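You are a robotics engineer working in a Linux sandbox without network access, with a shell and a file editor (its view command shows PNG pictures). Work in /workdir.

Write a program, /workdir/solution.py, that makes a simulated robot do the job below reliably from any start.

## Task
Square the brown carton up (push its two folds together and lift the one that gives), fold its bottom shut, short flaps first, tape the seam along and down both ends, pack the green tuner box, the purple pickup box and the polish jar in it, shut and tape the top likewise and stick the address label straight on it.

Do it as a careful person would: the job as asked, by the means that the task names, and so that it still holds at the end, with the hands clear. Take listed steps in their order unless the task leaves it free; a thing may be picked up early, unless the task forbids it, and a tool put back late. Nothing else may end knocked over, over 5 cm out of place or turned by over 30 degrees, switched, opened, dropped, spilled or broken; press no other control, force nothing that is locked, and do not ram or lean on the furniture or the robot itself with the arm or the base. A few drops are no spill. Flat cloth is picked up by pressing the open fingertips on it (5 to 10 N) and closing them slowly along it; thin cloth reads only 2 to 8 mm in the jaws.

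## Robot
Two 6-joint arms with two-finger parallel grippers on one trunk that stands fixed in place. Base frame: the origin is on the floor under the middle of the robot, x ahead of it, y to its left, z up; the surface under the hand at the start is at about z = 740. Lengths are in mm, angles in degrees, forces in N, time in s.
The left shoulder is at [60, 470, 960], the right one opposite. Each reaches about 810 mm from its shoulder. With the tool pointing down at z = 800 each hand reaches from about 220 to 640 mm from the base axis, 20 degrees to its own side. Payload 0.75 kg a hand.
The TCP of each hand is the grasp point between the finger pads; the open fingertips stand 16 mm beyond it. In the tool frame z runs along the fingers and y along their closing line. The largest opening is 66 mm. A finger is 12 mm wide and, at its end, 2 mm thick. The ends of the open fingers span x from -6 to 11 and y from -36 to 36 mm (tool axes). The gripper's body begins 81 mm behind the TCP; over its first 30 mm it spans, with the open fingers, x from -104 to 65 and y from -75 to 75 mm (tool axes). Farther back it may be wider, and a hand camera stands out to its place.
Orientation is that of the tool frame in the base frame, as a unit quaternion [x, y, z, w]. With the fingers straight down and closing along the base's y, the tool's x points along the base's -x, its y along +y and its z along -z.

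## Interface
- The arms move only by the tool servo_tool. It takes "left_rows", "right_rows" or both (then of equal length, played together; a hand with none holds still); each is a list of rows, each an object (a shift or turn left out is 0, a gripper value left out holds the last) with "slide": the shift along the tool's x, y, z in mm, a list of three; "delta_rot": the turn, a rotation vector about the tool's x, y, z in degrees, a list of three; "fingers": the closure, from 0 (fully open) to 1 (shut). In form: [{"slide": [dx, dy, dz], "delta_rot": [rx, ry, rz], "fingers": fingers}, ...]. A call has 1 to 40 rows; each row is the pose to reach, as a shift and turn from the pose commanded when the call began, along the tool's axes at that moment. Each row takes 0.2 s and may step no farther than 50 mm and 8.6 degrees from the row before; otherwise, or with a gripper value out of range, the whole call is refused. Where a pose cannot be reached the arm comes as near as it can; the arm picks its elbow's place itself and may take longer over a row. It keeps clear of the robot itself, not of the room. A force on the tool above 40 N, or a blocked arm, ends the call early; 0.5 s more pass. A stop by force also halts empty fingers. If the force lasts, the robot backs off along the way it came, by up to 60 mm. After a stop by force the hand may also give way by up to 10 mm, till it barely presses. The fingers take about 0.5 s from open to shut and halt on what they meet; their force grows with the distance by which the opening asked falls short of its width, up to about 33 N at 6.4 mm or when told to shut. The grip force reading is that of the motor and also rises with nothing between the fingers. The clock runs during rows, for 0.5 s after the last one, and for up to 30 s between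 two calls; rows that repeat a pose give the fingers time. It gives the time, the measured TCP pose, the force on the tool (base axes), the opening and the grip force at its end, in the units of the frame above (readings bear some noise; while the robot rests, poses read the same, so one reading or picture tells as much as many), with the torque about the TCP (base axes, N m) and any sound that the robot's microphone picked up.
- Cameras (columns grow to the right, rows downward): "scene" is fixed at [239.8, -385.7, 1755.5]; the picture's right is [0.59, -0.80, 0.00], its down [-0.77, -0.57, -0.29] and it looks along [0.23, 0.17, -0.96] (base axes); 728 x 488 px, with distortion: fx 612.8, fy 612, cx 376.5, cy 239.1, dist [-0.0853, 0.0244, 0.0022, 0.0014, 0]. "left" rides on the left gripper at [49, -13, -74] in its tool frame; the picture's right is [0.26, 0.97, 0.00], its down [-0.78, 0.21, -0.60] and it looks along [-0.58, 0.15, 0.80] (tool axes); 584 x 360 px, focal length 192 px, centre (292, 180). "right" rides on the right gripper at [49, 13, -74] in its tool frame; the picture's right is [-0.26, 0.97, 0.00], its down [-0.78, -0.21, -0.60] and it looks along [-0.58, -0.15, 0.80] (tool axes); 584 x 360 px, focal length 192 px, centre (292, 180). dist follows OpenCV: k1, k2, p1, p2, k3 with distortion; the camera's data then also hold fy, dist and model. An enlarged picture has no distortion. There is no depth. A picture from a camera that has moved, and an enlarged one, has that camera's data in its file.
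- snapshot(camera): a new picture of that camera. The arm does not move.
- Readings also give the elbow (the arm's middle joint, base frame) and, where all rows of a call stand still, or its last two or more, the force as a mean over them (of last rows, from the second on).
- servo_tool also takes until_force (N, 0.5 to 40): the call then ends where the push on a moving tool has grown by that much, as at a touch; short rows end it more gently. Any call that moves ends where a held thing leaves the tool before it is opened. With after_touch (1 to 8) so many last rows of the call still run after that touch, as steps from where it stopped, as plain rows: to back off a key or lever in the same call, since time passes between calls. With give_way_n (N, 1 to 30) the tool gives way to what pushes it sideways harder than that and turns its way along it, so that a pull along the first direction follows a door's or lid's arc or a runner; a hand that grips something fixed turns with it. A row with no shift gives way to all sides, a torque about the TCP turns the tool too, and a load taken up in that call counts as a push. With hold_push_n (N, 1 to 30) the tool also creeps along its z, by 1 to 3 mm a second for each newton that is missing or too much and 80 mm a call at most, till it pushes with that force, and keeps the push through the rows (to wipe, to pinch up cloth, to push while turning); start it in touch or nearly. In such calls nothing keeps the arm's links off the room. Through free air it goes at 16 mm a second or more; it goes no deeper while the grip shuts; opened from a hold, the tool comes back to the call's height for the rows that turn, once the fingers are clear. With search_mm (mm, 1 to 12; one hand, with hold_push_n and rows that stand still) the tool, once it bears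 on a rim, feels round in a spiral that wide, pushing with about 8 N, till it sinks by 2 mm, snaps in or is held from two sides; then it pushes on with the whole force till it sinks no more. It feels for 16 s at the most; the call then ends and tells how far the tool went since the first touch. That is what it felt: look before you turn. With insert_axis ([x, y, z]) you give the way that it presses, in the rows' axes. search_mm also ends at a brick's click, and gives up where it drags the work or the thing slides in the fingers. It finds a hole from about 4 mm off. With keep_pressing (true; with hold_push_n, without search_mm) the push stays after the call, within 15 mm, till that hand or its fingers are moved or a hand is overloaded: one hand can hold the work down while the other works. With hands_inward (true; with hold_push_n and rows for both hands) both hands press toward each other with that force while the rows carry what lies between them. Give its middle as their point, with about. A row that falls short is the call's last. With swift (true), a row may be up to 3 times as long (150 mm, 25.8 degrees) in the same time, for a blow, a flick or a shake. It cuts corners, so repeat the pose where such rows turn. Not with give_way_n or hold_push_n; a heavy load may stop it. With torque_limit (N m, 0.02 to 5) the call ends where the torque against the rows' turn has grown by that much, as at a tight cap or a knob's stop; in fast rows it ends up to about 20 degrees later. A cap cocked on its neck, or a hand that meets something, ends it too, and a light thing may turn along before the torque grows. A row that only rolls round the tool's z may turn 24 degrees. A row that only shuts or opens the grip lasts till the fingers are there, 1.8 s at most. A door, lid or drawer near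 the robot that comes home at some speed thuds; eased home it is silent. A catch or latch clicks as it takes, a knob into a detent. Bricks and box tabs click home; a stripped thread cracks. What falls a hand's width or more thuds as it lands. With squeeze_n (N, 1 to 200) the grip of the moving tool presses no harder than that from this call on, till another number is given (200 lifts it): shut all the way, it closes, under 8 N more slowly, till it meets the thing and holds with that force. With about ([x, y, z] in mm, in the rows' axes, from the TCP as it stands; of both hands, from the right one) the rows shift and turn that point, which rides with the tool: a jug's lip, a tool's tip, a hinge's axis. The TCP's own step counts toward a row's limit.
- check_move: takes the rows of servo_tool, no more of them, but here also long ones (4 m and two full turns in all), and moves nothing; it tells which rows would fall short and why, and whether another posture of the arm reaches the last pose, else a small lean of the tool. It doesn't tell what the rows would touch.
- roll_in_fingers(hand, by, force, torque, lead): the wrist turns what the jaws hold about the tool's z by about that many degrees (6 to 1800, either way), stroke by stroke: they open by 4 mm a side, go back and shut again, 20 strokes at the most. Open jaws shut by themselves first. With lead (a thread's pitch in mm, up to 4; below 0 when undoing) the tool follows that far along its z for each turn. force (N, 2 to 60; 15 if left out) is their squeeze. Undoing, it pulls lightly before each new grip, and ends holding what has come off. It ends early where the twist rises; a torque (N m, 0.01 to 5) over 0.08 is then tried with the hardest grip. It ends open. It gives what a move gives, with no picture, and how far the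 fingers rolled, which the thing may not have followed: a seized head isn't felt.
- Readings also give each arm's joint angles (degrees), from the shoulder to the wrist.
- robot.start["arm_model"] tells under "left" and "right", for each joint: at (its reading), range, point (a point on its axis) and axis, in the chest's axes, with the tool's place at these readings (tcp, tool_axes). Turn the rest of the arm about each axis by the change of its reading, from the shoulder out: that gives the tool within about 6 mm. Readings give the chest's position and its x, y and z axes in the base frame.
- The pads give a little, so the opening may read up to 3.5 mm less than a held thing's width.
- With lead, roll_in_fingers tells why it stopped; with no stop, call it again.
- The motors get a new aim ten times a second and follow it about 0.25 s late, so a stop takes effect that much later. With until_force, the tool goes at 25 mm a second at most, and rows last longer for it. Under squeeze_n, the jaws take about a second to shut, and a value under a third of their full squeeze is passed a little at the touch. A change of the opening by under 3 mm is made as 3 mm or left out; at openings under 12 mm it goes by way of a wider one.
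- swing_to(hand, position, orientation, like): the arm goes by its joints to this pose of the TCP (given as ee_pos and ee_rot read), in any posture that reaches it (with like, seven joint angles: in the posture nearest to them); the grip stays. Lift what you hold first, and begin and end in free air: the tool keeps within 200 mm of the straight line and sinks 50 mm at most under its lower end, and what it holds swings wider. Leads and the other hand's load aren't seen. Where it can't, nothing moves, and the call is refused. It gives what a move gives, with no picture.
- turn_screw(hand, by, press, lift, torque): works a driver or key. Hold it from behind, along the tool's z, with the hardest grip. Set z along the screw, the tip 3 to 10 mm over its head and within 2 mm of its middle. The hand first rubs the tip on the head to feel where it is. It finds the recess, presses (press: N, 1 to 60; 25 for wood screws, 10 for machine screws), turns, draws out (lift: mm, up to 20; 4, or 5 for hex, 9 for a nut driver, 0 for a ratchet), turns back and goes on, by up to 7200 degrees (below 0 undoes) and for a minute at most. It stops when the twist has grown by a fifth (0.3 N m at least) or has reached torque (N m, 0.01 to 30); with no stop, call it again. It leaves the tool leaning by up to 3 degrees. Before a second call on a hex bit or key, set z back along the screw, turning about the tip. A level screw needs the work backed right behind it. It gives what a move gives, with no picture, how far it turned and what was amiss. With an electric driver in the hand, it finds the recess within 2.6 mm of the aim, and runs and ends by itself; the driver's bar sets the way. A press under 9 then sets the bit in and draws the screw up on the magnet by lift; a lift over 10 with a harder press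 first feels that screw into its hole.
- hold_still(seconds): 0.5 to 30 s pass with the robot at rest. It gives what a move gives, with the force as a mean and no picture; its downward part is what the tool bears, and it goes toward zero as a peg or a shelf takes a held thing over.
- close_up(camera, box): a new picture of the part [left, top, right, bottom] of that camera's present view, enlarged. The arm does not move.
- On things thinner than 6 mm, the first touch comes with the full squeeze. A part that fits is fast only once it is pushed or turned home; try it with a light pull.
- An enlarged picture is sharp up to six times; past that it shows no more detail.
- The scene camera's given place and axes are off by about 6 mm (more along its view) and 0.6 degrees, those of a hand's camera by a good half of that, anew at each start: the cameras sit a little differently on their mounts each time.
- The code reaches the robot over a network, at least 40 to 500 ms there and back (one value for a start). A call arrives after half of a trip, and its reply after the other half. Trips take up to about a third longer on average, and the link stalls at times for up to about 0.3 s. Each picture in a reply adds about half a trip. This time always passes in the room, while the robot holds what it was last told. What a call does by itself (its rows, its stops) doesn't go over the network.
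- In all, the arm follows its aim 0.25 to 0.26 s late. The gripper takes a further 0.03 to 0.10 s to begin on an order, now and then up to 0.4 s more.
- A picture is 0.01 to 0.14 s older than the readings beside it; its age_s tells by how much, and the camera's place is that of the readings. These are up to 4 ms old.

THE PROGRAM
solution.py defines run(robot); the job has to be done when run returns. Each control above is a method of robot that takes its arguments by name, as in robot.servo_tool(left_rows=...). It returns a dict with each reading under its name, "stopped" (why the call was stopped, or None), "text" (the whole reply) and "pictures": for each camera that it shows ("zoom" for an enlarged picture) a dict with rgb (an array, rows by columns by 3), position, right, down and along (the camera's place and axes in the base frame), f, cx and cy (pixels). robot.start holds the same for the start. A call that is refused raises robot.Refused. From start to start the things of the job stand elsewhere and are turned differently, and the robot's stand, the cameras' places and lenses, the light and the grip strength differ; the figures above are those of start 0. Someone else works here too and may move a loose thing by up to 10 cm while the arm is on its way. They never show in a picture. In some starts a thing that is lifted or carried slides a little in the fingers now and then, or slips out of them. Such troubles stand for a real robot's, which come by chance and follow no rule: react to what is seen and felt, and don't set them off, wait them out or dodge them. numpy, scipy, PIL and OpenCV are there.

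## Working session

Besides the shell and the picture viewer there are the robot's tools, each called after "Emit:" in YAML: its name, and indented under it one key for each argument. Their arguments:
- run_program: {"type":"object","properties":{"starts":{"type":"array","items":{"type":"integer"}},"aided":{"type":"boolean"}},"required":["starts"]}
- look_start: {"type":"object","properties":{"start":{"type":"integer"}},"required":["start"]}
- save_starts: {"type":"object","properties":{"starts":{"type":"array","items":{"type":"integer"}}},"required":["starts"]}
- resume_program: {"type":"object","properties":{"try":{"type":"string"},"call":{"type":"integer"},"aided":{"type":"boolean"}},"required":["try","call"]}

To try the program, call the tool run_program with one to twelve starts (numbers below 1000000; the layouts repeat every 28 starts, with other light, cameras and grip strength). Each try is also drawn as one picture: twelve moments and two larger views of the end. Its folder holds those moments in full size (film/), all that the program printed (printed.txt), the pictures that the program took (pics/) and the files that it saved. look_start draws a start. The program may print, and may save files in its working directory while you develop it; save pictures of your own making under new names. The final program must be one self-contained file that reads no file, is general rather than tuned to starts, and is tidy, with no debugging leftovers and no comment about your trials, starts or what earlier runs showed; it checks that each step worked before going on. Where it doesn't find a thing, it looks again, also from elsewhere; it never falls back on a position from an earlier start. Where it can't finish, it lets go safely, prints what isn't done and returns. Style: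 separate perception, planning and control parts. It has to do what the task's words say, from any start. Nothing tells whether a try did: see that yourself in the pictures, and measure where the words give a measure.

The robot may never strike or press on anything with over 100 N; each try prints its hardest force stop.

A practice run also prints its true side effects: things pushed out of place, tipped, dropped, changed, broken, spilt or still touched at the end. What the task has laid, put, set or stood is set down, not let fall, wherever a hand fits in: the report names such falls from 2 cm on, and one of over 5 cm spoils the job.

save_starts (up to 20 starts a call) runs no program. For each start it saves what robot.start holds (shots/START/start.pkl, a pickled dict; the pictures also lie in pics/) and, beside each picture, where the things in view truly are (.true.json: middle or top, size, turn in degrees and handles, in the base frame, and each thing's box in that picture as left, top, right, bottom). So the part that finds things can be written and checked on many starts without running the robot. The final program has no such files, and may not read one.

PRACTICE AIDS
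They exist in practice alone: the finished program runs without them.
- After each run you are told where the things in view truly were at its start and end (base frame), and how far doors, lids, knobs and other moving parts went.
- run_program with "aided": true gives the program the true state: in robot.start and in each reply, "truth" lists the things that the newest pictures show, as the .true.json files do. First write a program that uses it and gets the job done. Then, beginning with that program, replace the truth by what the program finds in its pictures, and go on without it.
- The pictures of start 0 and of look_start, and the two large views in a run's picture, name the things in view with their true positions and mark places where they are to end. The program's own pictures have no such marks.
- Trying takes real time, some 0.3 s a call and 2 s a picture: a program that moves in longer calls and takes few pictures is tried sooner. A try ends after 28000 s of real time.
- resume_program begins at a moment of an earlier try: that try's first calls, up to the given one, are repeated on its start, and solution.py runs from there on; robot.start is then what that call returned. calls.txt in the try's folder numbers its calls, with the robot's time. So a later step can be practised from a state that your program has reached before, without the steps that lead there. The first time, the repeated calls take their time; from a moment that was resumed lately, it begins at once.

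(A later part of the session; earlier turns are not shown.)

```bash
cd /workdir && sed -n 1,470p dev/job.py
```

```text
OVERVIEWS = {'left': [((440, 150), -30, 65, 480), ((430, -230), -75, 48, 600), ((430, -230), -50, 45, 520, -50),
                      ((430, -230), -100, 42, 570, 40), ((430, -230), -75, 45, 520, 150), ((430, -120), -50, 65, 480, -110)],
             'right': [((430, -230), 20, 60, 520), ((430, -230), 75, 45, 520), ((430, -230), -15, 48, 480, -20),
                       ((430, -230), 40, 75, 470, -60), ((430, -230), 50, 52, 470, 140), ((440, -560), -10, 65, 480)]}
REGIONS = {'flat carton': ((430, -140), (200, 220)), 'tape gun': ((480, -570), (220, 260)), 'label feeder': ((570, 110), (220, 230)),
           'leaflet': ((690, -170), (150, 220))}
TRIES = 5
SQUEEZE = 13.0
STORE = ((10, -82), (10, 0), (10, 82))


class Job:
    """The steps of the job, and what is known between them."""

    def __init__(self, robot):
        self.rig = Rig(robot)
        self.sight = Sight(self.rig)
        self.things = dict(things_of_the_job(), carton=Carton())
        self.fixed = [Block(pose((600, 0, 780)), (900, 2400, 100)), Block(pose((760, -150, 880)), (400, 700, 280))]
        self.held, self.taken, self.lost = dict.fromkeys(HANDS), dict.fromkeys(HANDS), None
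        self.busy, self.views, self.flaws, self.on_gun = [], [], [], GUN_GRASP

    @property
    def carton(self):
        return self.things['carton']

    def blocks(self, *without):
        return self.fixed + [b for name, t in self.things.items() if t.values is not None and name not in without for b in t.blocks]

    def travel(self, hand, T, fingers=None, then=(), without=()):
        """Takes a hand round the obstacles to a pose from which it can go on through the poses in then."""
        rig, other = self.rig, HANDS[hand == 'left']
        path = [T] + route(T, then, 60, 15)
        flip = int(min(ease(hand, path, 1), 12) > min(ease(hand, path, 0), 12) + 2)
        qs = postures(hand, T) or postures(hand, shifted(T, 60 * direction(bearing(hand, T[:3, 3]) + 180))) or [rig.arm[hand].want] * 2
        q, arm = nearest(hand, T, qs[flip]), rig.arm[hand]
        blocks = self.blocks(*without) + arm_blocks(other, rig.arm[other].q)
        for attempt in range(3):
            way = way_round(hand, arm.want, q, blocks, self.held[hand], attempt)
            stop = rig.drive({hand: way}, None if fingers is None else {hand: fingers}, push={hand: np.zeros(3)})['stopped']
            if not stop and not (arm.in_step and np.linalg.norm(arm.lag) < 14):
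                rig.swing(hand, q)
            if np.abs(arm.q - q).max() < 12:
                return
            arm.stay()
            if stop and 'left the tool' in stop:
                self.lost = arm.at[:3, 3]
            else:
                rig.move(hand, shifted(arm.goal, 40 * Z))
        raise Trouble('the %s arm does not get through' % hand)

    def holds(self, hand, width):
        return max(width - 6, 0.8) < self.rig.arm[hand].width < width + 4

    def carry(self, hand, thing, width, T, then):
        """Takes a held thing to a pose and tells whether it got there; else finds where it has fallen."""
        self.lost = self.rig.at(hand)[:3, 3]
        self.travel(hand, T, then=then, without=[thing.name])
        if self.holds(hand, width):
            return True
        self.release(hand, 0)
        thing.z = SHELF if PLATFORM.distance(vec(*self.lost[:2], SHELF)) < 1 else TABLE
        self.look_for(hand, thing, self.lost[:2], 160)
        return False

    def look_at(self, hand, point, distance=330.0, turn=0.0):
        """A picture of a point, from as steeply above as the arm can."""
        blocks = self.blocks()
        options = [(looking(hand, point, bearing(hand, point) + turn + t, down, d), abs(down - 62) / 60 + abs(t) / 90 + (d - distance) / 400)
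                   for t in (0, -20, 20) for down in (75, 62, 50, 40) for d in distance + vec(0, 70, 150, 250)]
        T, _ = best(options, lambda o: o[1] + strain(hand, o[:1]) + shortfall(clearance(o[:1], blocks), 40, 30), 'look')
        self.travel(hand, T)
        return self.sight.view(hand)

    def look_for(self, hand, thing, middle, reach):
        """Looks for a thing from several sides."""
        views = []
        for turn, distance in ((0, 380), (35, 420), (-35, 420), (0, 520)):
            views += [self.look_at(hand, (*middle, thing.z), distance, turn)]
            if locate(views[-1:], thing, middle, reach) or locate(views + [self.sight.view('scene')], thing, middle, reach):
                return
        raise Trouble('the %s is not to be seen' % thing.name)

    def see(self, hand, thing):
        """Finds a thing anew; tells whether that could be done from where the hand is."""
        if locate([self.sight.view(hand)], thing, thing.values[:2], 30):
            return True
        self.look_for(hand, thing, thing.values[:2], 160)
        return False

    def survey(self):
        """Finds the things, and with them how far the arms' readings are off."""
        views, carton = [], self.things['flat carton']
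        for i in range(len(OVERVIEWS['left'])):
            for hand in HANDS:
                point, *way = OVERVIEWS[hand][i]
                self.travel(hand, looking(hand, (*point, TABLE), *way), fingers=float(i not in (0, 5)))
            views += [self.sight.view(camera) for camera in HANDS + ('scene',) * (i in (0, 5))]
        open_views = views[:2] + views[-3:-1]
        carton.values, _ = search(views, carton, *REGIONS[carton.name])
        if self.sight.calibrate([carton], views, open_views, (40, 30, 24, 16, 10, 6, 4)) < 0.6:
            raise Trouble('the flat carton is not to be seen')
        regions = {name: REGIONS.get(name, ((410, 130), (220, 260))) for name in ('tape gun', 'label feeder', *ITEMS)}
        found = [self.things[name] for name, region in regions.items() if locate(views, self.things[name], *region)]
        self.sight.calibrate([carton] + found, views, open_views, (6, 4, 3, 3))
        for name, region in regions.items():
            if self.things[name].values is None:
                self.look_for('right' if name == 'tape gun' else 'left', self.things[name], *region)
        locate_leaflet(views, self.things['leaflet'], *REGIONS['leaflet'])
        self.fixed = []
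        self.things['carton'], carton.values = lying(carton.frame, 2.0), None

    def pick(self, hand, thing, options):
        """Takes up a thing that is to be packed, by one of the options, which begin with a grasp and its cost; gives that option."""
        rig = self.rig
        for _ in range(2 * TRIES):
            blocks = self.blocks(thing.name)
            before = thing.frame
            option = best(options, lambda g: pick_cost(hand, before @ g[0], blocks) + g[1], 'reach the ' + thing.name, 8)
            grasp = option[0]
            self.travel(hand, above(before @ grasp), 0, [before @ grasp])
            if not self.see(hand, thing):
                continue
            if len(thing.turns) > 1:
                thing.values[2] = heading(before[:, 0]) + wrapped(thing.values[2] - heading(before[:, 0]), 180)
            if gap(before, thing.frame)[0] > 20 or gap(before, thing.frame)[1] > 15:
                continue
            T = thing.frame @ grasp
            if rig.lower(hand, *(above(T, height) for height in (70, 45, 22, 0))):
                self.held[hand] = apply(inv(grasp), item_points(thing.name))
                if self.lift(hand, ITEMS[thing.name][1], way_up(hand, T, self.held[hand], blocks)):
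                    return option
            else:
                options = [o for o in options if gap(o[0], grasp)[1] > 12]
            rig.move(hand, above(T))
        raise Trouble('the %s could not be taken up' % thing.name)

    def lift(self, hand, width, path):
        """Shuts the fingers and lifts them; tells whether they hold a thing of this width. If not, they let go of what they have."""
        rig = self.rig
        self.taken[hand] = rig.goal(hand)
        rig.grip(hand, 1)
        if self.holds(hand, width) and not rig.move(hand, *path, mm=12)['stopped'] and self.holds(hand, width):
            return True
        if rig.arm[hand].width > 3:
            rig.move(hand, self.taken[hand], mm=12)
        self.release(hand, 0)
        return False

    def release(self, hand, closure):
        arm = self.rig.arm[hand]
        arm.load, arm.point, self.held[hand], self.taken[hand] = [], vec(0, 0, 16), None, None
        self.rig.grip(hand, closure)
        arm.bias[:] = 0

    def put(self, hand, T, closure=0.0):
        """Sets the held thing down from above, lets go and lifts the hand."""
        rig, start = self.rig, self.rig.goal(hand)
        rig.trim(hand)
        for height, step in ((12, 20), (-2, 5)):
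            if rig.arm[hand].width > 3:
                rig.move(hand, shifted(T, height * Z), mm=step)
        self.release(hand, closure)
        rig.move(hand, shifted(T, max(start[2, 3] - T[2, 3], 60) * Z), mm=15)

    def store(self, thing, spot):
        """Sets a thing on the robot's platform, where both hands reach it."""
        for _ in range(TRIES):
            grasp, _ = self.pick('left', thing, grasps_of(thing.name))
            upright = pose(grasp[:3, 3], jaws_level(grasp[:3, :3]))
            turns = [t - heading(grasp[:3, 1]) for t in (90, 270)]
            turn = best(turns, lambda t: pick_cost('left', place(*spot, t, SHELF) @ upright, [POST]), 'reach the platform')
            T = place(*spot, turn, SHELF) @ upright
            if self.carry('left', thing, ITEMS[thing.name][1], shifted(T, 60 * Z), [T]):
                self.put('left', T)
                thing.values, thing.z = vec(*spot, turn), SHELF
                return
        raise Trouble('the %s keeps slipping' % thing.name)

    def clear_table(self):
        """Makes room for the carton: the things that are to be packed wait on the platform."""
        waiting = list(ITEMS)
        for spot in STORE:
            room = {name: min(pick_cost('left', self.things[name].frame @ g, self.blocks(name)) + cost for g, cost in grasps_of(name))
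                    for name in waiting}
            waiting.sort(key=room.get)
            self.store(self.things[waiting.pop(0)], spot)

    def face(self, hand, azimuth, down):
        """Takes a hand to where its camera sees the carton, as nearly along this way as there is room."""
        middle, blocks = self.carton.frame[:3, 3], self.blocks()
        options = [(looking(hand, middle, azimuth + a, down + b, 500 + c), abs(a) / 50 + abs(b) / 30 + abs(c) / 200)
                   for a in (-30, -15, 0, 15, 30) for b in (-10, 0, 10) for c in (-120, -60, 0, 60)]
        T, _ = best(options, lambda o: o[1] + strain(hand, o[:1]) + shortfall(clearance(o[:1], blocks), 60, 30), 'watch the carton')
        self.travel(hand, T)

    def watch(self, *hands):
        """Takes hands out of the way, to where they see the carton from their own side."""
        for hand in hands:
            self.face(hand, -80 * SIDE[hand], 42)

    def see_carton(self, flaps=3.0, others=()):
        """Finds the carton anew, and tells whether it is where it was thought to be; others are what else it may be like."""
        before, free = self.carton, [h for h in HANDS if h not in self.busy]
        for attempt in range(3):
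            if attempt == 1:
                self.watch(*free)
            views = [self.look_at(h, before.frame[:3, 3], 450) if attempt == 2 and h in free else self.sight.view(h) for h in HANDS]
            views += [self.sight.view('scene')]
            carton, agreement = fit_carton(views, before, flaps)
            if agreement < 0.7:
                guess = max((search_carton(views, c, 144, 35) for c in (before, *others)), key=lambda c: brown_area(views, c))
                carton, agreement = max([(carton, agreement), fit_carton(views, guess, flaps)], key=lambda pair: pair[1])
            if agreement > 0.55:
                self.things['carton'], self.views = carton, views
                shift, turn = gap(carton.frame, before.frame)
                return attempt == 0 and shift < 20 and turn < 10
        raise Trouble('the carton is not to be seen')

    def follow_carton(self, *hiding):
        """Sees how far the carton has given way to the hands, which stay on it."""
        views = [self.sight.view(camera) for camera in HANDS + ('scene',)]
        for view in views:
            view.hide(hiding)
        carton, agreement = fit_carton(views, self.carton, 8.0 if self.carton.values[4:].min() < 80 else 2.0)
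        if agreement > 0.6:
            self.carton.values[:4] = carton.values[:4]

    def slide(self, F, point):
        """Presses on a point of the carton and slides it to a place; tells whether it is seen there."""
        rig, here = self.rig, self.carton.base
        grasps = [pose(np.add(point, 16 * Z), level(a, 90)) for a in range(0, 360, 30)]
        grasp = best(grasps, lambda g: strain('right', [above(here @ g), here @ g, F @ g]), 'slide the carton')
        self.watch('left')
        self.travel('right', above(here @ grasp), 0, [here @ grasp])
        if self.see_carton():
            rig.move('right', shifted(here @ grasp, 10 * Z), mm=20)
            rig.touch('right', -Z, 24, 3)
            height = rig.goal('right')[2, 3] - (here @ grasp)[2, 3]
            press = -(3 if self.carton.z == Carton.LYING else 8) * Z
            rig.move('right', shifted(here @ grasp, height * Z), push=press)
            rig.move('right', shifted(F @ grasp, height * Z), mm=8, deg=2)
            rig.move('right', shifted(F @ grasp, height * Z), push=press + 2.5 * unit((F - here)[:3, 3] + 1e-6))
            rig.move('right', shifted(F @ grasp, 20 * Z), above(F @ grasp), push=0 * Z)
            self.carton.values[:3] = (*F[:2, 3], heading(F[:, 0]))
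            self.watch('right')
            return self.see_carton()
        return False

    def slide_flat(self):
        """Takes the flat carton to where there is room to open it."""
        for attempt in range(TRIES):
            here = self.carton.base
            F = plan_flat(here, self.blocks('carton'), 0.3 + attempt ** 2 / 2)
            if F is here or self.slide(F, (0, -WIDTH / 2, 10)):
                return

    def slide_back(self):
        """Takes the shut carton back to where both hands can work on it, if it has strayed."""
        for _ in range(3):
            F = place(*plan_work(self.carton.z, self.blocks('carton'), self.carton.values[:2]))
            shift, turn = gap(self.carton.base, F)
            if shift < 28 and turn < 12:
                return
            self.slide(F, (0, 0, self.carton.seam[2, 3] + SURFACE - TABLE))

    def lift_fold(self, force):
        """Pushes the lying carton's folds together, lifts the right one, and bends the corners past square so that they stay."""
        rig, corner = self.rig, self.carton.values[3]
        corner = corner if corner > 7 else 2.0
        ways = squarings(self.carton.base, self.blocks('carton'))
        way, slide = best(ways, ways.get, 'square the carton', 12)
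        stop = stop_pose(self.carton.base, *way)
        self.travel('left', shifted(stop, 60 * Z), 1, [stop])
        self.travel('right', notch_pose(self.carton.base, corner, -24, 70), 0)
        if not self.see_carton():
            return
        F, rise = self.carton.base, 0.0
        rig.both(shifted(stop_pose(F, *way), 12 * Z), notch_pose(F, corner, -24, 6), mm=15)
        if not rig.touch('left', -Z, 30, 6):
            raise Trouble('the left hand does not find the table')
        if corner < 7:
            rig.touch('right', -Z, 30, 2.5, 2)
            rise = np.clip(rig.at('right')[2, 3] - notch_pose(F, corner)[2, 3] + 7.5, -6, 6)
        rig.move('right', notch_pose(F, corner, -24, rise))
        rig.move('right', notch_pose(F, corner, -14, rise), mm=6)
        rise += np.clip(rig.arm['right'].lag[2], -6, 0)
        rig.move('right', notch_pose(F, corner, -8, rise), mm=6)
        if rig.touch('right', F[:3, 1], 56, 4):
            F = F @ pose((0, (rig.at('right') - notch_pose(F, corner))[:3, 3] @ F[:3, 1], 0))

            def lift(*angles):
                return [notch_pose(F, a, np.interp(a, (4, 8, 11, 20, 90), (8, 17, 17, 8, 4)), rise + np.interp(a, (60, 90), (0, -3)))
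                        for a in np.arange(*angles)]

            squeeze = np.outer(np.interp(np.arange(30), (0, 5, 12, 29), (0, force, force, 0)), F[:3, 1])
            rig.play({'right': lift(corner + 1, corner + 30.5, 1.0), 'left': [rig.goal('left')]}, push={'right': squeeze, 'left': -squeeze})
            if rig.arm['right'].lag @ F[:3, 1] > 13.5 and corner < 7:
                rig.play({'right': lift(corner + 30, corner, -2.0)})
            elif not rig.play({'right': lift(min(corner + 32, 90), 91, 2.0)})['stopped']:
                self.bend_corners(F, slide, rise - 3)
        rig.move('right', shifted(rig.goal('right'), 70 * Z - 20 * F[:3, 1]), mm=15)
        rig.move('left', shifted(rig.goal('left'), 30 * Z + 10 * F[:3, 1]))

    def bend_corners(self, F, slide, rise):
        """Goes on from the lifted fold, past square and back."""
        rig = self.rig
        rig.move('left', shifted(rig.at('left'), 3 * Z))
        if slide:
            rig.both(*(shifted(rig.goal(h), -slide * F[:3, 1]) for h in HANDS), mm=8)
            F = F @ pose((0, -slide, 0))
        rig.play({'right': [notch_pose(F, a, 4, rise) for a in (91, 92, 92)]}, push={'right': -8 * Z})
        rig.move('left', shifted(rig.goal('left'), 12 * F[:3, 1] + 20 * Z), mm=15)
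        self.things['carton'] = lying(F, 90.0)
        self.watch('left')
        rig.play({'right': [notch_pose(F, a, 4, rise) for a in np.linspace(93, OVERBENT, 16)]}, push={'right': 0 * Z})
        rig.play({'right': [notch_pose(F, a, 4, rise + 5) for a in np.linspace(OVERBENT, 84, 14)]})

    def square_up(self):
        for attempt in range(TRIES + 2):
            if self.carton.values[3] < 12:
                self.slide_flat()
            self.lift_fold(min(3 + 3 * attempt, 12))
            self.watch('right', 'left')
            self.see_carton(others=[lying(self.carton.base, a) for a in (2, 25, 50, 70, 90)])
            if self.carton.values[3] > 62:
                return
        raise Trouble('the carton would not open')

    def stand_up(self):
        """Takes the squared carton by a short flap and stands it up, its bottom on top."""
        rig = self.rig
        for _ in range(TRIES):
            hand, (spot, grasp) = 'right', plan_tipping(self.carton.base, self.blocks('carton'))
            W = place(*spot)
            path = tipping_path(self.carton.base, W, grasp)
            self.travel(hand, shifted(path[0], 90 * Z), 0.3, path)
            if not self.see_carton():
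                continue
            F, corner = self.carton.base, self.carton.values[3]
            lean = -(grasp[1] + 88.5) / np.tan(np.radians(corner)) * F[:3, 1]
            rig.move(hand, *(shifted(tipping_pose(F, W, 0, grasp, back), lean) for back in (42, 0)), mm=12)
            rig.grip(hand, 1)
            if self.holds(hand, CARD):
                rig.move(hand, tipping_pose(F, W, 0, grasp), mm=6)
                rig.play({hand: [tipping_pose(F, W, a, grasp) for a in np.arange(2.5, 91, 2.5)]})
                self.things['carton'] = Carton((*spot[:2], spot[2] + 6, 82, 0, 0, 0, 0), Carton.BOTTOM_UP)
            rig.grip(hand, 0.3)
            rig.move(hand, *(path[:1] if self.carton.z == Carton.LYING else path[-2:]), mm=12)
            self.watch(hand)
            self.see_carton(others=[lying(blend(F, W, k), 80) for k in (0, 1)])
            if self.carton.z == Carton.BOTTOM_UP:
                return
        raise Trouble('the carton could not be stood up')

    def take_flap(self, hand, side, plan, start=FROM_ABOVE):
        """A hand comes from start and pinches an upright flap; plan gives the grasp and poses that are to follow. Gives the grasp."""
        rig = self.rig

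        def on_it(away):
            H, angle = self.carton.hinge(side), self.carton.values[4 + SIDES.index(side)]
            return shifted(flap_pose(H, grasp, angle, angle), H[:3, :3] @ rot(X, -angle) @ (away * start))

        for _ in range(TRIES):
            grasp, then = plan()
            self.travel(hand, on_it(1), 0.3, then)
            if not self.see_carton():
                continue
            rig.move(hand, on_it(0.7), on_it(0), mm=12)
            rig.grip(hand, 1)
            if self.holds(hand, CARD):
                self.busy.append(hand)
                return grasp
            rig.grip(hand, 0.3)
            rig.move(hand, on_it(1))
        raise Trouble('the %s flap could not be taken' % side)

    def leave_flap(self, hand, way=FROM_ABOVE):
        self.rig.grip(hand, 0.3, push={hand: 0 * Z})
        self.rig.move(hand, shifted(self.rig.goal(hand), way))
        self.busy.remove(hand)

    def take_right(self, spot, blocks=()):
        """The right hand takes the right flap and slides the carton by it to a spot, where it can fold it; gives the grasp."""
        there = standing(spot, self.carton.z)

        def moved():
            carton = Carton((*spot, *self.carton.values[3:]), self.carton.z)
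            carton.values[:2] += 0.7 * (there.hinge('back') - carton.hinge('back'))[:2, 3]
            return carton

        def plan():
            grasp = best(SHORT_GRASPS, lambda g: short_fold_cost(there, g, self.blocks('carton') + list(blocks))
                         + strain('right', [flap_pose(c.hinge('right'), g, 0, 0, height=z) for c, z in ((self.carton, 135), (moved(), 62))]),
                         'fold the right flap', 8)
            return grasp, [flap_pose(c.hinge('right'), grasp, a, a) for c, a in ((moved(), 0), (there, 48))]

        self.watch('left')
        grasp = self.take_flap('right', 'right', plan)
        self.rig.move('right', *(flap_pose(c.hinge('right'), grasp, 0, 0) for c in (self.carton, moved())), mm=6, deg=2)
        self.things['carton'] = moved()
        return grasp

    def spread(self, hand, side, grasp):
        """Bends a pinched long flap outward."""
        self.turn_flap(hand, self.carton.hinge(side), grasp, SPREADING)
        self.carton.values[4 + SIDES.index(side)] = 0

    def take_front(self):
        def plan():
            grasp = plan_front_pinch(self.carton, self.blocks('carton'))
            return grasp, [flap_pose(self.carton.hinge('front'), grasp, *row) for row in SPREADING[::2]]

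        return self.take_flap('right', 'front', plan)

    def pull_square(self, there, grasp, right):
        """The left hand takes the back flap and, against the right one, pulls the corners square."""
        path = back_flap_path(there, grasp)
        self.take_flap('left', 'back', lambda: (grasp, path))
        pull = 3 * there.frame[:3, 0] * (there.z == Carton.BOTTOM_UP)
        self.rig.both(path[0], flap_pose(there.hinge('right'), right, 0, 0), mm=5, deg=2, push={'left': pull, 'right': -pull}, loose=True)
        self.carton.values[:4] = there.values[:4]

    def move_to_work(self):
        for _ in range(TRIES):
            spot = plan_work(self.carton.z, self.blocks('carton'), self.carton.values[:2])
            shift, turn = gap(self.carton.base, place(*spot))
            if shift < 10 and turn < 4:
                return
            self.take_right(spot)
            self.leave_flap('right')
            if self.see_carton():
                return

    def turn_flap(self, hand, H, grasp, rows, **options):
        """Takes a hand on a flap through rows of flap angle, hand's turn, opening and height; with no opening it pinches."""
        return self.rig.play({hand: [flap_pose(H, grasp, *row) for row in rows]},
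                             {hand: [1.0 if row[2] <= CARD else 1 - row[2] / 66 for row in rows]}, loose=True, **options)

    def fold_right(self, grasp):
        """Bends the pinched right flap in, and pushes it on so far that it stays bent."""
        H = self.carton.hinge('right')
        self.turn_flap('right', H, grasp, [(a, a, CARD, 62) for a in np.linspace(0, 48, 9)] + fold_stages(48, SHORT_FOLD), push={'right': 0 * Z})
        self.rig.move('right', *(shifted(flap_pose(H, grasp, 90, 0, 56, 58), z * Z) for z in (0, 115)), mm=20)
        self.busy.remove('right')
        self.carton.values[6] = 50

    def press_down(self, hand, T, force, most, aside=0 * Z):
        """Takes a hand down to a pose against the flaps' spring, pushing as hard as it takes, and then also aside."""
        rig, arm, more = self.rig, self.rig.arm[hand], 0.0
        rig.move(hand, T, mm=7, push=-force * Z, loose=True)
        while arm.lag[2] < -3.5 and force + more < most:
            more = min(more + 1 - arm.lag[2] / 5, most - force)
            rig.move(hand, T, push=more * aside - (force + more) * Z, loose=True)

    def ease_off(self, hand):
        """Lessens a hand's push where a flap has given way under it."""
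        arm = self.rig.arm[hand]
        if arm.lag[2] > 5:
            self.rig.move(hand, arm.goal, push=min(arm.push[2] + arm.lag[2] / 2.5, -3) * Z)

    def pin_right(self, pin):
        """The right hand holds the right flap down, which also keeps the corners square."""
        self.ease_off('left')
        path = pin_path(self.carton, pin)
        self.travel('right', shifted(path[0], 25 * Z), 1, path)
        self.busy.append('right')
        self.follow_carton()
        path = pin_path(self.carton, pin)
        self.rig.move('right', *path[:2], mm=15, push=0 * Z)
```

```bash
cd /workdir && sed -n 470,913p dev/job.py
```

```text
        self.rig.move('right', *path[:2], mm=15, push=0 * Z)
        self.press_down('right', path[2], 7, 20)
        self.carton.values[6] = 100
        self.follow_carton()

    def fold_left(self, grasp):
        """The left hand's inner finger bends the left flap in by its top, then pushes it down near its hinge."""
        rig = self.rig
        self.leave_flap('left')
        self.busy.append('left')
        self.travel('left', shifted(left_push(self.carton.hinge('back'), grasp, -20, 62, 66), 50 * Z), 0, back_flap_path(self.carton, grasp)[1:])
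        self.follow_carton()
        H, self.carton.values[4] = self.carton.hinge('back'), 100
        for radius, opening, angles in ((62, 66, np.arange(-20, 66, 5.0)), (39, 40, np.arange(15, 101, 5.0))):
            rig.move('left', left_push(H, grasp, angles[0], 62, 66), mm=15, push=0 * Z)
            rig.move('left', left_push(H, grasp, angles[0], radius, opening), mm=10, fingers=1 - opening / 66)
            forces = [H[:3, :3] @ ry(-a) @ X * -0.7 * crease_torque(a, WIDTH) / radius for a in angles]
            rig.play({'left': [left_push(H, grasp, a, radius, opening) for a in angles]}, push={'left': forces})
        self.press_down('left', left_push(H, grasp, 100), 7.5, 21, self.carton.frame[:3, :3] @ vec(-0.5, -0.4, 0))
        if rig.arm['left'].push[2] < -11:
            rig.move('left', left_push(H, grasp, 100), push=-9 * Z)
        self.ease_off('left')

    def bend_back(self, grasp):
        """The left hand levers the back flap over the short ones, and pinches its foot; gives the hinge that it went by."""
        rig = self.rig
        for attempt in range(3):
            self.ease_off('left')
            H = self.carton.hinge('back') @ pose(4 * attempt * Z)
            rig.play({'left': [lever_pose(H, grasp, turn) for turn in (0, 0, *np.linspace(0, LEVERED, 5))]}, {'left': 1 - 22 / 66},
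                     push={'left': min(rig.arm['left'].push[2], -6) * Z}, loose=True)
            rig.play({'left': [low_pinch(H, grasp, a) for a in (LEVERED, LEVERED, *np.linspace(LEVERED, PINCH_FOLD, 7))]}, {'left': 1},
                     push={'left': -4 * Z}, loose=True)
            if rig.arm['left'].width < 6:
                return H
            rig.move('left', lever_pose(H, grasp, LEVERED), fingers=1 - 22 / 66, loose=True)
            rig.move('left', lever_pose(H, grasp, 0), loose=True)
            self.follow_carton()
        raise Trouble('the back flap does not bend')

    def take_over(self, grasp):
        """The right hand pinches the half bent back flap; gives its hinge."""
        rig = self.rig
        self.carton.values[4:] = 92, 0, 92, 50
        for _ in range(3):
            rig.move('right', high_pinch(self.carton.hinge('back'), grasp, 50, 50) @ pose((0, 0, -55)), fingers=0.35)
            self.follow_carton()
            H = self.carton.hinge('back')
            rig.move('right', high_pinch(H, grasp, 50, 50) @ pose((0, 0, -45)), high_pinch(H, grasp, 50, 50), mm=12)
            rig.grip('right', 1)
            if self.holds('right', CARD):
                return H
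            rig.grip('right', 0.35)
        raise Trouble('the back flap could not be taken over')

    def hand_over(self, low, pin, high):
        """The left hand bends the back flap over the short ones and leaves it to the right one; gives its hinge."""
        rig, lifted = self.rig, pin_path(self.carton, pin)[1]
        held = self.bend_back(low)
        rig.move('right', lifted, shifted(lifted, 30 * Z - 45 * held[:3, 0]), mm=20, push=0 * Z)
        H = self.take_over(high)
        rows = [(10, 0), (18, 0), (26, 0)] + [(26, back) for back in (5, 10, 17, 25, 35, 47, 60)]
        path = [low_pinch(held, low, PINCH_FOLD - 3, *row) for row in rows]
        path += [shifted(path[-1], x * H[:3, 0]) for x in (10, 20, 30, 40)] + [shifted(path[-1], 40 * H[:3, 0] + z * Z) for z in (20, 40, 60)]
        rig.play({'left': path, 'right': [high_pinch(H, high, 54, 54)]}, {'left': [1 - row[0] / 66 for row in rows]},
                 push={'left': np.zeros((len(path), 3)), 'right': -4 * Z}, loose=True)
        self.busy.remove('left')
        return H

    def flatten(self, hand, H, grasp, rows, force):
        """Takes a hand on a long flap through rows of the flap's angle, the hand's turn and the opening, and presses."""
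        self.rig.play({hand: [high_pinch(H, grasp, *row) for row in rows]}, {hand: [1 - row[2] / 66 * (row[2] > CARD) for row in rows]},
                      push={hand: [np.interp(row[0], (0, 54, 66, 91), (0, 4, 10, 13)) * -Z for row in rows]}, loose=True)
        self.press_down(hand, self.rig.goal(hand), force, force + 3)
        if self.rig.arm[hand].lag[2] > 9:
            raise Trouble('a long flap has slipped away')

    def fold_long(self, H, back, front):
        """Each hand lays its long flap flat while the other one keeps the carton from sliding; the left one ends on both."""
        self.take_flap('left', 'front', lambda: (front[:3], front_flap_path(self.carton, front)), FROM_THE_END)
        for rows in (FLATTENING + TILTING, SHUTTING):
            self.flatten('right', H, back, rows, 13)
        self.carton.values[[4, 6, 7]] = 90
        self.follow_carton()
        self.flatten('left', self.carton.hinge('front'), front, [(a, a, CARD) for a in range(0, 56, 6)] + FLATTENING + STRADDLING, 19)
        self.carton.values[5] = 90

    def close_flaps(self):
        """Folds the short flaps and then the long ones; the left hand stays on the seam."""
        rig, blocks = self.rig, self.blocks('carton')
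        if self.carton.z == Carton.TOP_UP:
            self.watch('left')
            self.spread('right', 'front', self.take_front())
            self.leave_flap('right')
        spot = plan_work(self.carton.z, blocks, self.carton.values[:2])
        there = standing(spot, self.carton.z)
        back, pin = best(BACK_GRASPS, lambda g: back_flap_cost(there, g, blocks), 'fold the back flap', 12), plan_pin(there, blocks)
        hold, way = best(FRONT_GRASPS, lambda g: front_flap_cost(there, g, blocks), 'fold the front flap', 12), plan_high_pinch(there, pin, blocks)
        grasp = self.take_right(spot, arm_blocks('left', posture('left', back_flap_path(there, back)[0]))[2:])
        self.pull_square(there, back, grasp)
        self.spread('left', 'back', back)
        self.fold_right(grasp)
        self.take_flap('right', 'back', lambda: (best(BACK_HOLDS, lambda g: holding_cost(self.carton, g, blocks), 'hold the carton', 12), ()), FROM_NEAR)
        self.fold_left(back)
        self.leave_flap('right', FROM_NEAR)
        self.pin_right(pin)
        self.fold_long(self.hand_over(back, pin, way), way, hold)
        rig.move('right', shifted(rig.goal('right'), 70 * Z), push=0 * Z, mm=20)
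        self.busy.remove('right')

    def pick_gun(self):
        """Takes the tape gun up; gives the frame in which it was found lying."""
        rig, gun, arm, found = self.rig, self.things['tape gun'], self.rig.arm['right'], []
        for _ in range(2 * TRIES):
            before = gun.frame
            T = plan_gun(before, GUN_GRASP)
            self.travel('right', shifted(T, 110 * Z), 0.2, [T])
            if not self.see('right', gun) or gap(before, gun.frame)[0] > 20 or gap(before, gun.frame)[1] > 10:
                continue
            T, self.on_gun, found = gun.frame @ inv(before) @ T, GUN_GRASP, found + [gun.frame]
            if rig.lower('right', *(shifted(T, height * Z) for height in (45, 20, 0))):
                arm.load, arm.point = [(3, apply(inv(GUN_GRASP), (-15, -8, 0)), 3 * Z)], apply(inv(GUN_GRASP), ROLLER)
                self.held['right'] = apply(inv(GUN_GRASP), GUN)
                if self.lift('right', GUN_WIDTH, [shifted(T, 110 * Z)]):
                    return found[0]
            rig.move('right', shifted(T, 110 * Z))
        raise Trouble('the tape gun could not be taken up')

    def take_gun(self, U):
        """Brings the tape gun to the carton's right end; gives the frame in which it lay."""
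        found, path = [], gun_path(U, TAPE_START + TAPE_OVER + TAPE_MIDDLE + TAPE_ALONG)
        for _ in range(TRIES):
            found.append(self.pick_gun())
            if self.carry('right', self.things['tape gun'], GUN_WIDTH, gun_pose(U, *GUN_SHOWN[0]), path):
                return found[0]
        raise Trouble('the tape gun keeps slipping')

    def return_gun(self, home):
        gun = self.things['tape gun']
        for _ in range(TRIES):
            T = plan_gun(home, self.on_gun)
            if self.carry('right', gun, GUN_WIDTH, shifted(T, 110 * Z), [T]):
                self.put('right', T, 0.2)
                gun.values, gun.z = vec(*home[:2, 3], heading(home[:, 0])), TABLE
                self.see('right', gun)
            shift, turn = gap(gun.frame, home)
            if shift < 22 and turn < 14:
                return
            self.pick_gun()
        raise Trouble('the tape gun could not be put back')

    def see_gun(self, U):
        """Shows the gun to the cameras beside the carton's right end, to learn how it lies in the fingers."""
        rig = self.rig
        for row in GUN_SHOWN:
            rig.move('right', gun_pose(U, *row, self.on_gun), mm=15)
            views = [self.sight.view(camera) for camera in ('left', 'scene')]
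            for view in views:
                view.hide(self.carton.solids, 3)
            grasp, agreement = fit_gun(views, rig.at('right'), self.on_gun)
            if agreement > 0.35:
                self.on_gun = grasp
                return
        raise Trouble('the tape gun is not to be seen in the hand')

    def heard(self, sound):
        return bool(re.search(r'heard:.*\b' + sound, self.rig.reply['text']))

    def roll(self, U, rows, step=6.0):
        """Takes the roller through some rows."""
        arm, tool = self.rig.arm['right'], pose(-ROLLER) @ self.on_gun
        path, pushes = [arm.goal @ inv(tool)], [arm.push]
        for x, z, lean, along, up in rows:
            T, push = gun_pose(U, x, z, lean, pose(ROLLER)), U[:3, :3] @ vec(along, 0, up)
            n = max(len(line(path[-1], T, step, 4)), int(np.linalg.norm(push - pushes[-1]) / 3) + 1)
            path += [blend(path[-1], T, (i + 1) / n) for i in range(n)]
            pushes += list(np.linspace(pushes[-1], push, n + 1)[1:])
        self.rig.play({'right': [T @ tool for T in path[1:]]}, push={'right': pushes[1:]}, loose=True)

    def roller(self, U):
        return apply(inv(U) @ self.rig.at('right') @ inv(self.on_gun), ROLLER)

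    def feel_wall(self, U, row, slack):
        """Presses the roller on an end wall; gives the seam's frame, set right by where that wall is met."""
        self.roll(U, [row], 4)
        for most in (8, 4):
            off = self.roller(U)[0] - row[0]
            if abs(off) < slack:
                break
            U = shifted(U, np.clip(off, -most, most) * U[:3, 0])
            self.roll(U, [row], 4)
        return U

    def start_tape(self, U):
        """Presses the tape's end on the right end wall, and rolls up that wall."""
        rig = self.rig
        rig.move('right', *gun_path(U, TAPE_START, self.on_gun), mm=15, push=0 * Z)
        rig.trim('right')
        for _ in range(3):
            self.roll(U, [(*TAPE_UP[0][:3], 0, 0)], 4)
            U = self.feel_wall(U, TAPE_UP[0], 3.5)
            self.roll(U, TAPE_UP[1:], 4)
            if self.heard('rip'):
                return U
            self.roll(U, TAPE_AGAIN)
            U = shifted(U, 4 * U[:3, 0])
        raise Trouble('the tape would not catch')

    def climb_on(self, U):
        """Takes the roller over the right end's edge, against the tape's pull, and on to the seam's middle."""
        for lift in (0, 7, 14):
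            self.roll(shifted(U, lift * Z), TAPE_OVER[:-1])
            self.roll(U, TAPE_OVER[-1:])
            x, _, z = self.roller(U)
            if x > TAPE_OVER[-1][0] - 2 and z > 3:
                return self.roll(U, TAPE_MIDDLE)
        raise Trouble('the tape gun does not get onto the seam')

    def climb_off(self, U):
        """Rolls on till the roller has sunk over the left end's edge; gives the seam's frame, set right by that edge."""
        self.roll(U, TAPE_ALONG[1:], 7)
        x, *rest = TAPE_ALONG[-1]
        top = self.roller(U)[2]
        while self.roller(U)[2] > top - 4.5 and x < 150:
            top, x = max(top, self.roller(U)[2]), x + 4
            self.roll(U, [(x, *rest)])
        U = shifted(U, (self.roller(U)[0] - TAPE_DOWN[0][0]) * U[:3, 0])
        for _ in range(4):
            self.roll(U, TAPE_DOWN[:1], 4)
            if self.roller(U)[2] < TAPE_DOWN[0][1] + 3:
                break
            U = shifted(U, 4 * U[:3, 0])
        return U

    def end_tape(self, U):
        """Rolls down the left end wall and cuts the tape."""
        for attempt in range(3):
            if attempt:
                U = shifted(U, -4 * U[:3, 0])
                self.roll(U, TAPE_DOWN[1:2], 4)
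            U = self.feel_wall(U, TAPE_DOWN[1], 5)
            self.roll(U, TAPE_DOWN[2:], 4)
            if self.heard('rip'):
                break
        for row in TAPE_CUT:
            self.roll(U, [row])
            if self.heard('snap'):
                break
        self.rig.move('right', shifted(self.rig.goal('right'), 25 * U[:3, 0] + 10 * Z), push=0 * Z, mm=8)
        self.rig.move('right', *gun_path(U, TAPE_OFF, self.on_gun), mm=20)
        self.rig.arm['right'].bias[:] = 0

    def hold_seam(self):
        """The left hand presses on both long flaps at the seam's left end."""
        blocks = self.blocks('carton')
        grasp = best(FRONT_GRASPS, lambda g: front_flap_cost(self.carton, g, blocks), 'hold the seam', 12)
        T = high_pinch(self.carton.hinge('front'), grasp, *STRADDLING[-1])
        self.travel('left', shifted(T, 40 * Z), 1 - STRADDLING[-1][2] / 66, [T])
        self.busy.append('left')
        self.rig.move('left', shifted(T, 10 * Z), mm=15)
        self.press_down('left', T, 19, 22)

    def steady(self, point, way):
        """The left hand goes from the seam to press on the back flap beside the gun's way."""
        rig = self.rig
        over, near, on = (reaching(self.carton.seam, np.add(point, d), way) for d in ((20, -10, 25), (0, 0, 6), (0, 0, -2)))
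        rig.move('left', shifted(rig.goal('left'), 10 * Z), push=0 * Z, mm=3)
        rig.move('left', shifted(rig.goal('left'), 10 * Z + 25 * self.carton.seam[:3, 0]), mm=15)
        rig.move('left', over, near, fingers=1)
        rig.move('left', on, mm=2, push=-16 * Z)

    def lay_tape(self):
        """Draws a strip from the right end wall to the left one. The left hand stays on the seam till the tape holds it."""
        rig, U = self.rig, self.carton.seam
        steadying = plan_steadying(self.carton, self.blocks('carton'))
        if 'left' not in self.busy:
            self.hold_seam()
        home = self.take_gun(U)
        self.see_gun(U)
        self.climb_on(self.start_tape(U))
        self.steady(*steadying)
        self.roll(U, TAPE_ALONG[:1])
        self.follow_carton(apply(rig.at('right') @ inv(self.on_gun), ROLL), apply(rig.at('right') @ inv(self.on_gun), STRIP))
        self.end_tape(self.climb_off(self.carton.seam))
        self.busy.remove('left')
        rig.move('left', shifted(rig.goal('left'), 50 * Z), push=0 * Z)
        self.return_gun(home)

    def tape(self):
        """Tapes the seam, till the cameras see the tape all along it and down both ends."""
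        self.watch('right')
        self.see_carton()
        for _ in range(3):
            self.lay_tape()
            for hand in HANDS:
                self.face(hand, heading(-SIDE[hand] * self.carton.seam[:3, 0]), 32)
            self.see_carton(1.0)
            if tape_is_whole(self.views, self.carton):
                return
            self.slide_back()
        self.flaws.append('the tape was not seen all along a seam and down both of its ends')

    def turn_over(self):
        """Takes the carton between both hands, rolls it over and sets it down on its bottom."""
        rig = self.rig
        for _ in range(TRIES):
            spot, rows, grasps = plan_turning(self.carton, self.blocks('carton'))
            for hand in HANDS:
                path = carrying_path(rows, hand, *grasps[hand])
                self.travel(hand, path[0], 0, path[1:])
            if self.see_carton(1.0):
                break
        start = self.carton.frame @ pose(R=rot(X, 180)) @ BALANCE
        rows = [(blend(start, rows[0][0], min(1, i / 20)) @ inv(rows[0][0]) @ M, a, b) for i, (M, a, b) in enumerate(rows)]
        paths = {h: carrying_path(rows, h, *grasps[h])[1:-1] for h in HANDS}
        inward = {h: np.array([-SIDE[h] * M[:3, 0] for M, _, _ in rows]) for h in HANDS}
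        rig.both(*(shifted(paths[h][0], -16 * inward[h][0]) for h in HANDS), mm=15)
        rig.both(*(paths[h][0] for h in HANDS), mm=4)
        rig.play({h: paths[h][:1] * 4 for h in HANDS}, push={h: SQUEEZE * inward[h][0] for h in HANDS})
        for a, b in ((1, 21), (21, 29), (29, 61), (61, 73)):
            rig.play({h: paths[h][a:b] for h in HANDS}, push={h: SQUEEZE * inward[h][a:b] for h in HANDS}, loose=True)
        for height in (22, 14, 7, 1, -4):
            rig.both(*(shifted(paths[h][-1], height * Z) for h in HANDS), mm=4, loose=True)
            if sum(rig.arm[h].lag[2] for h in HANDS) < -12:
                break
        ends = {h: shifted(rig.goal(h), -rig.arm[h].lag[2] * Z) for h in HANDS}
        rig.both(*(shifted(ends[h], -12 * inward[h][-1]) for h in HANDS), mm=3, push=dict.fromkeys(HANDS, 0 * Z), loose=True)
        rig.both(*(shifted(ends[h], -20 * inward[h][-1] + 45 * Z) for h in HANDS), mm=15)
        self.things['carton'] = standing(spot, Carton.TOP_UP)
        self.watch(*HANDS)
        self.see_carton()

    def set_in(self, thing, grasp, turn):
        """Lowers a held thing into the carton; tells whether it is in there."""
        rig = self.rig
        for _ in range(TRIES):
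            path = packing_path(packed_frame(self.carton, thing.name, turn) @ grasp)
            if not self.carry('right', thing, ITEMS[thing.name][1], path[0], path):
                return self.carton.blocks[0].distance(thing.frame[:3, 3] + 20 * Z) < 0
            if self.see_carton():
                path = packing_path(packed_frame(self.carton, thing.name, turn) @ grasp)
                rig.trim('right')
                through = rig.lower('right', *path[:-1], shifted(path[-1], 16 * Z)) or not self.holds('right', ITEMS[thing.name][1])
                if through:
                    self.put('right', path[-1])
                rig.move('right', path[0], mm=20)
                if through:
                    return True
        raise Trouble('the %s does not go into the carton' % thing.name)

    def pack(self):
        """Takes the things from the platform and sets them in the carton."""
        inside = []
        self.move_to_work()
        for name in PACKING:
            thing = self.things[name]
            self.watch('left')
            for _ in range(TRIES):
                grasp, _, turn = self.pick('right', thing, packings('right', self.carton, name, wall_blocks(self.carton) + inside))
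                if self.set_in(thing, grasp, turn):
                    break
            else:
                raise Trouble('the %s keeps slipping' % name)
            thing.values = None
            inside.append(standing_block(packed_frame(self.carton, name, turn), ITEMS[name]))

    def see_label(self, F):
        return fit_label([self.sight.view(camera) for camera in HANDS + ('scene',)], F)

    def take_label(self):
        """Pinches the label where it stands out from the feeder, peels it off and brings it over the carton; gives how to lay it."""
        rig, feeder = self.rig, self.things['label feeder']
        for attempt in range(TRIES):
            if not locate([self.look_at('left', apply(feeder.frame, ON_FEEDER[:3, 3]), 240)], feeder, feeder.values[:2], 30):
                self.look_for('left', feeder, feeder.values[:2], 160)
            pinch, slope, *laying = plan_label(feeder, self.carton, self.blocks('label feeder', 'carton'))
            path = peeling_path(feeder.frame @ ON_FEEDER, pinch, slope)
            self.travel('left', path[0], 0.55, path)
            off, agreement = self.see_label(feeder.frame @ ON_FEEDER)
            if attempt == 0 and (agreement < 0.4 or np.hypot(*off[:2]) > 8):
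                continue
            rig.move('left', path[1], mm=15)
            rig.trim('left')
            rig.move('left', path[2], mm=6)
            rig.grip('left', 1)
            rig.move('left', *path[3:5], mm=3, loose=True)
            rig.move('left', path[5], mm=10, loose=True)
            self.held['left'] = lattice((-55, 65), (0,), (16, 75))
            path = laying_path(label_place(self.carton, laying[1]), pinch, laying[0])
            self.travel('left', path[0], then=path)
            if self.see_label(feeder.frame @ ON_FEEDER)[1] < 0.5:
                return pinch, *laying
            self.held['left'], rig.arm['left'].bias[:] = None, 0
        raise Trouble('the label could not be peeled off')

    def dab(self, F, way, points):
        """The right hand's fingertips press on a label at points that are each given by x and the jaws' opening."""
        steps = [(x, opening, z, force) for x, opening in points for z, force in ((9, 0), (9, 0), (4, 0), (0, 3), (-1, 8), (-1, 8), (-1, 8), (9, 0))]
        self.rig.play({'right': [reaching(F, (x, 0, z), way) for x, _, z, _ in steps]}, {'right': [1 - s[1] / 66 for s in steps]},
                      push={'right': [-s[3] * Z for s in steps]}, loose=True)

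    def label(self):
        """Lays the label on the carton's top, square to its edges, and presses it on."""
        rig = self.rig
        self.slide_back()
        self.watch('right')
        pinch, slope, shift = self.take_label()
        self.follow_carton()
        F = label_place(self.carton, shift)
        path = laying_path(F, pinch, slope)
        way = plan_dabbing(F, path[4])
        self.travel('right', reaching(F, (50, 0, 110), way), 0)
        rig.move('left', *path[:2], mm=12)
        rig.trim('left')
        rig.move('left', path[1])
        off, agreement = self.see_label(rig.at('left') @ inv(label_pose(pose(), pinch, 0)))
        if agreement > 0.6:
            path = laying_path(F @ inv(pose((*off[:2], 0), rz(off[5]))), pinch, slope)
        rig.move('left', *path[1:5], mm=2.5, loose=True)
        rig.move('right', reaching(F, (14, 0, 20), way), mm=15)
        self.dab(F, way, [(14, 58), (14, 30), (14, 0)])
        rig.move('right', reaching(F, (8, 0, 4), way), reaching(F, (8, 0, -1), way), mm=3, push=-8 * Z)
        rig.move('left', shifted(path[4], 5 * Z), fingers=0.82, loose=True)
        rig.move('left', path[5], mm=3, loose=True)
        rig.move('left', path[6], mm=15, loose=True)
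        self.held['left'], rig.arm['left'].bias[:] = None, 0
        rig.move('right', reaching(F, (8, 0, 9), way), push=0 * Z)
        self.dab(F, way, [(0, 0), (0, 30), (0, 58), (-14, 58), (-14, 30), (-14, 0)])
        rig.move('right', reaching(F, (12, 0, 90), way), fingers=0, loose=True)
        self.watch(*HANDS)
        off, agreement = self.see_label(F)
        if agreement < 0.4 or abs(off[5]) > 10:
            raise Trouble('the label is not seen to lie straight on the carton')

    def let_go(self):
        """Puts what is held back where it was taken, opens the hands and lifts them clear."""
        for hand, T in self.taken.items():
            if T is None:
                self.rig.grip(hand, 0.3, push={hand: 0 * Z}, loose=True)
            self.rig.move(hand, shifted(self.rig.goal(hand), 70 * Z), mm=12, push=0 * Z, loose=True)
        for hand, T in self.taken.items():
            if T is not None:
                self.travel(hand, shifted(T, 90 * Z), then=[T])
                self.put(hand, T)
```

```bash
cd /workdir && cat dry.py && cat dev/main.py && cat dev/dry_more.py
```

```text
#!/usr/bin/env python3
"""dry.py [layouts]: kinematic run with an obliging world"""
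import os,sys,json,glob,time; os.chdir('/workdir/tmp')
g={'__name__':'sol'}; exec(open('/workdir/solution.py').read(),g)
np,pickle,base64=g['np'],g['pickle'],g['base64']
LAY=pickle.load(open('/workdir/tmp/layouts.pkl','rb'))
D=pickle.load(open('/workdir/shots/4/start.pkl','rb'))
class Mock:
    def __init__(s):
        s.t=0; s.pics=D['pictures']
        if g['RESUME']:
            st=pickle.loads(base64.b64decode(g['RESUME'])); s.sent={h:st['arms'][h]['sent'] for h in g['HANDS']}; s.q={h:st['arms'][h]['read'] for h in g['HANDS']}
        else:
            s.q={h:np.delete(np.array(D[h+'_joint angles']),2) for h in g['HANDS']}; s.sent={h:g['forward'](h,s.q[h]) for h in g['HANDS']}
        s.start=s.reply()
    def reply(s):
        r={'t':s.t,'stopped':None,'text':'','pictures':dict(s.pics,zoom=s.pics['scene'])}
        for h in g['HANDS']: r.update({h+'_joint angles':np.insert(s.q[h],2,0),h+'_force':[0,0,0],h+'_torque':[0,0,0],h+'_grip_width':22.0,h+'_ee_pos':g['forward'](h,s.q[h])[:3,3]})
        return r
    def servo_tool(s,**k):
        s.t+=0.2*max(len(k.get(h+'_rows',[])) for h in g['HANDS'])+0.8; return s.reply()
    def snapshot(s,**k): return {k:v for k,v in s.reply().items() if k in('pictures','text','stopped')}
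    close_up=snapshot
    def swing_to(s,**k): return s.reply()
    def hold_still(s,**k): return s.reply()
_drive=g['Rig'].drive
def drive(self,*a,**k):
    r=_drive(self,*a,**k)
    for h,A in self.arm.items(): A.read=A.want-A.offset; self.robot._r.q[h]=A.read
    return r
g['Rig'].drive=drive
_swing=g['Rig'].swing
def swing(self,h,q):
    self.robot._r.q[h]=q-self.arm[h].offset; r=_swing(self,h,q); self.arm[h].read=q-self.arm[h].offset; return r
g['Rig'].swing=swing
class Blind:
    def __getattr__(s,k): return lambda *a,**kw: None
def locate(views,thing,*a):
    if thing.values is None: thing.values=np.array(LAY[L][thing.name],float)
    return True
g.update(locate=locate,search=lambda v,t,*a:(np.array(LAY[L][t.name],float),1),zoom=lambda *a,**k:None)
g['Sight'].view=lambda s,*a,**k:Blind(); g['Sight'].calibrate=lambda *a:1; g['Job'].holds=lambda *a:True
if os.path.exists('/workdir/dev/dry_more.py'): exec(open('/workdir/dev/dry_more.py').read())
bad=0
for L in (range(28) if sys.argv[1:]==['all'] else [int(a) for a in sys.argv[1:]] or [4]):
    m=Mock(); t=time.time(); g['_log'].seek(0); g['_log'].truncate()
    try: g['run'](m); print('dry ok',L,'t=%.0f cpu %.0f'%(m.t,time.time()-t))
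    except Exception as e:
        import traceback; bad=1
        print(L,[l for l in open('log.txt') if l.startswith('FAILED')][-1:] if type(e).__name__=='Trouble' else ''.join(traceback.format_exc().splitlines(True)[-8:])[-600:])
sys.exit(bad)
STEPS = [(Job.survey, 'finding the things'), (Job.clear_table, 'making room'), (Job.square_up, 'squaring the carton up'),
         (Job.stand_up, 'standing it up'), (Job.close_flaps, 'folding its bottom shut'), (Job.tape, 'taping its bottom'),
         (Job.turn_over, 'turning it over'), (Job.pack, 'packing'), (Job.close_flaps, 'folding its top shut'),
         (Job.tape, 'taping its top'), (Job.label, 'sticking the label on')]


def run(robot):
    job = Job(robot)
    for i, (step, _) in enumerate(STEPS):
        try:
            step(job)
        except (Trouble, robot.Refused) as trouble:
            job.flaws.append('%s (%s)' % (', '.join(words for _, words in STEPS[i:]), trouble))
            try:
                job.let_go()
            except (Trouble, robot.Refused) as other:
                job.flaws.append('letting go (%s)' % other)
            break
    print('Not done: ' + '; '.join(job.flaws) if job.flaws else 'The carton is packed, taped and labelled.')
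g['fit_carton']=lambda v,c,*a:(g['Carton'](c.values,c.z),1)
def _ll(views,t,*a): t.values=np.array(LAY[L]['leaflet'],float)
g['locate_leaflet']=_ll
def _touch(self,hand,way,distance,*a):
    self.move(hand,g['shifted'](self.goal(hand),g['unit'](way)*(distance*0.4))); return True
g['Rig'].touch=_touch
g['fit_gun']=lambda v,h,grasp:(grasp,1)
g['Job'].heard=lambda *a:True
g['keep']=g['held_at']=lambda *a:None
_roller=g['Job'].roller
def roller(self,U):
    p=_roller(self,U); p[2]-=10*(p[0]>126); return p
g['Job'].roller=roller
g['fit_label']=lambda v,F:(np.zeros(6),0.45)
g['tape_shown']=lambda v,P,*a:np.ones(len(P))
```

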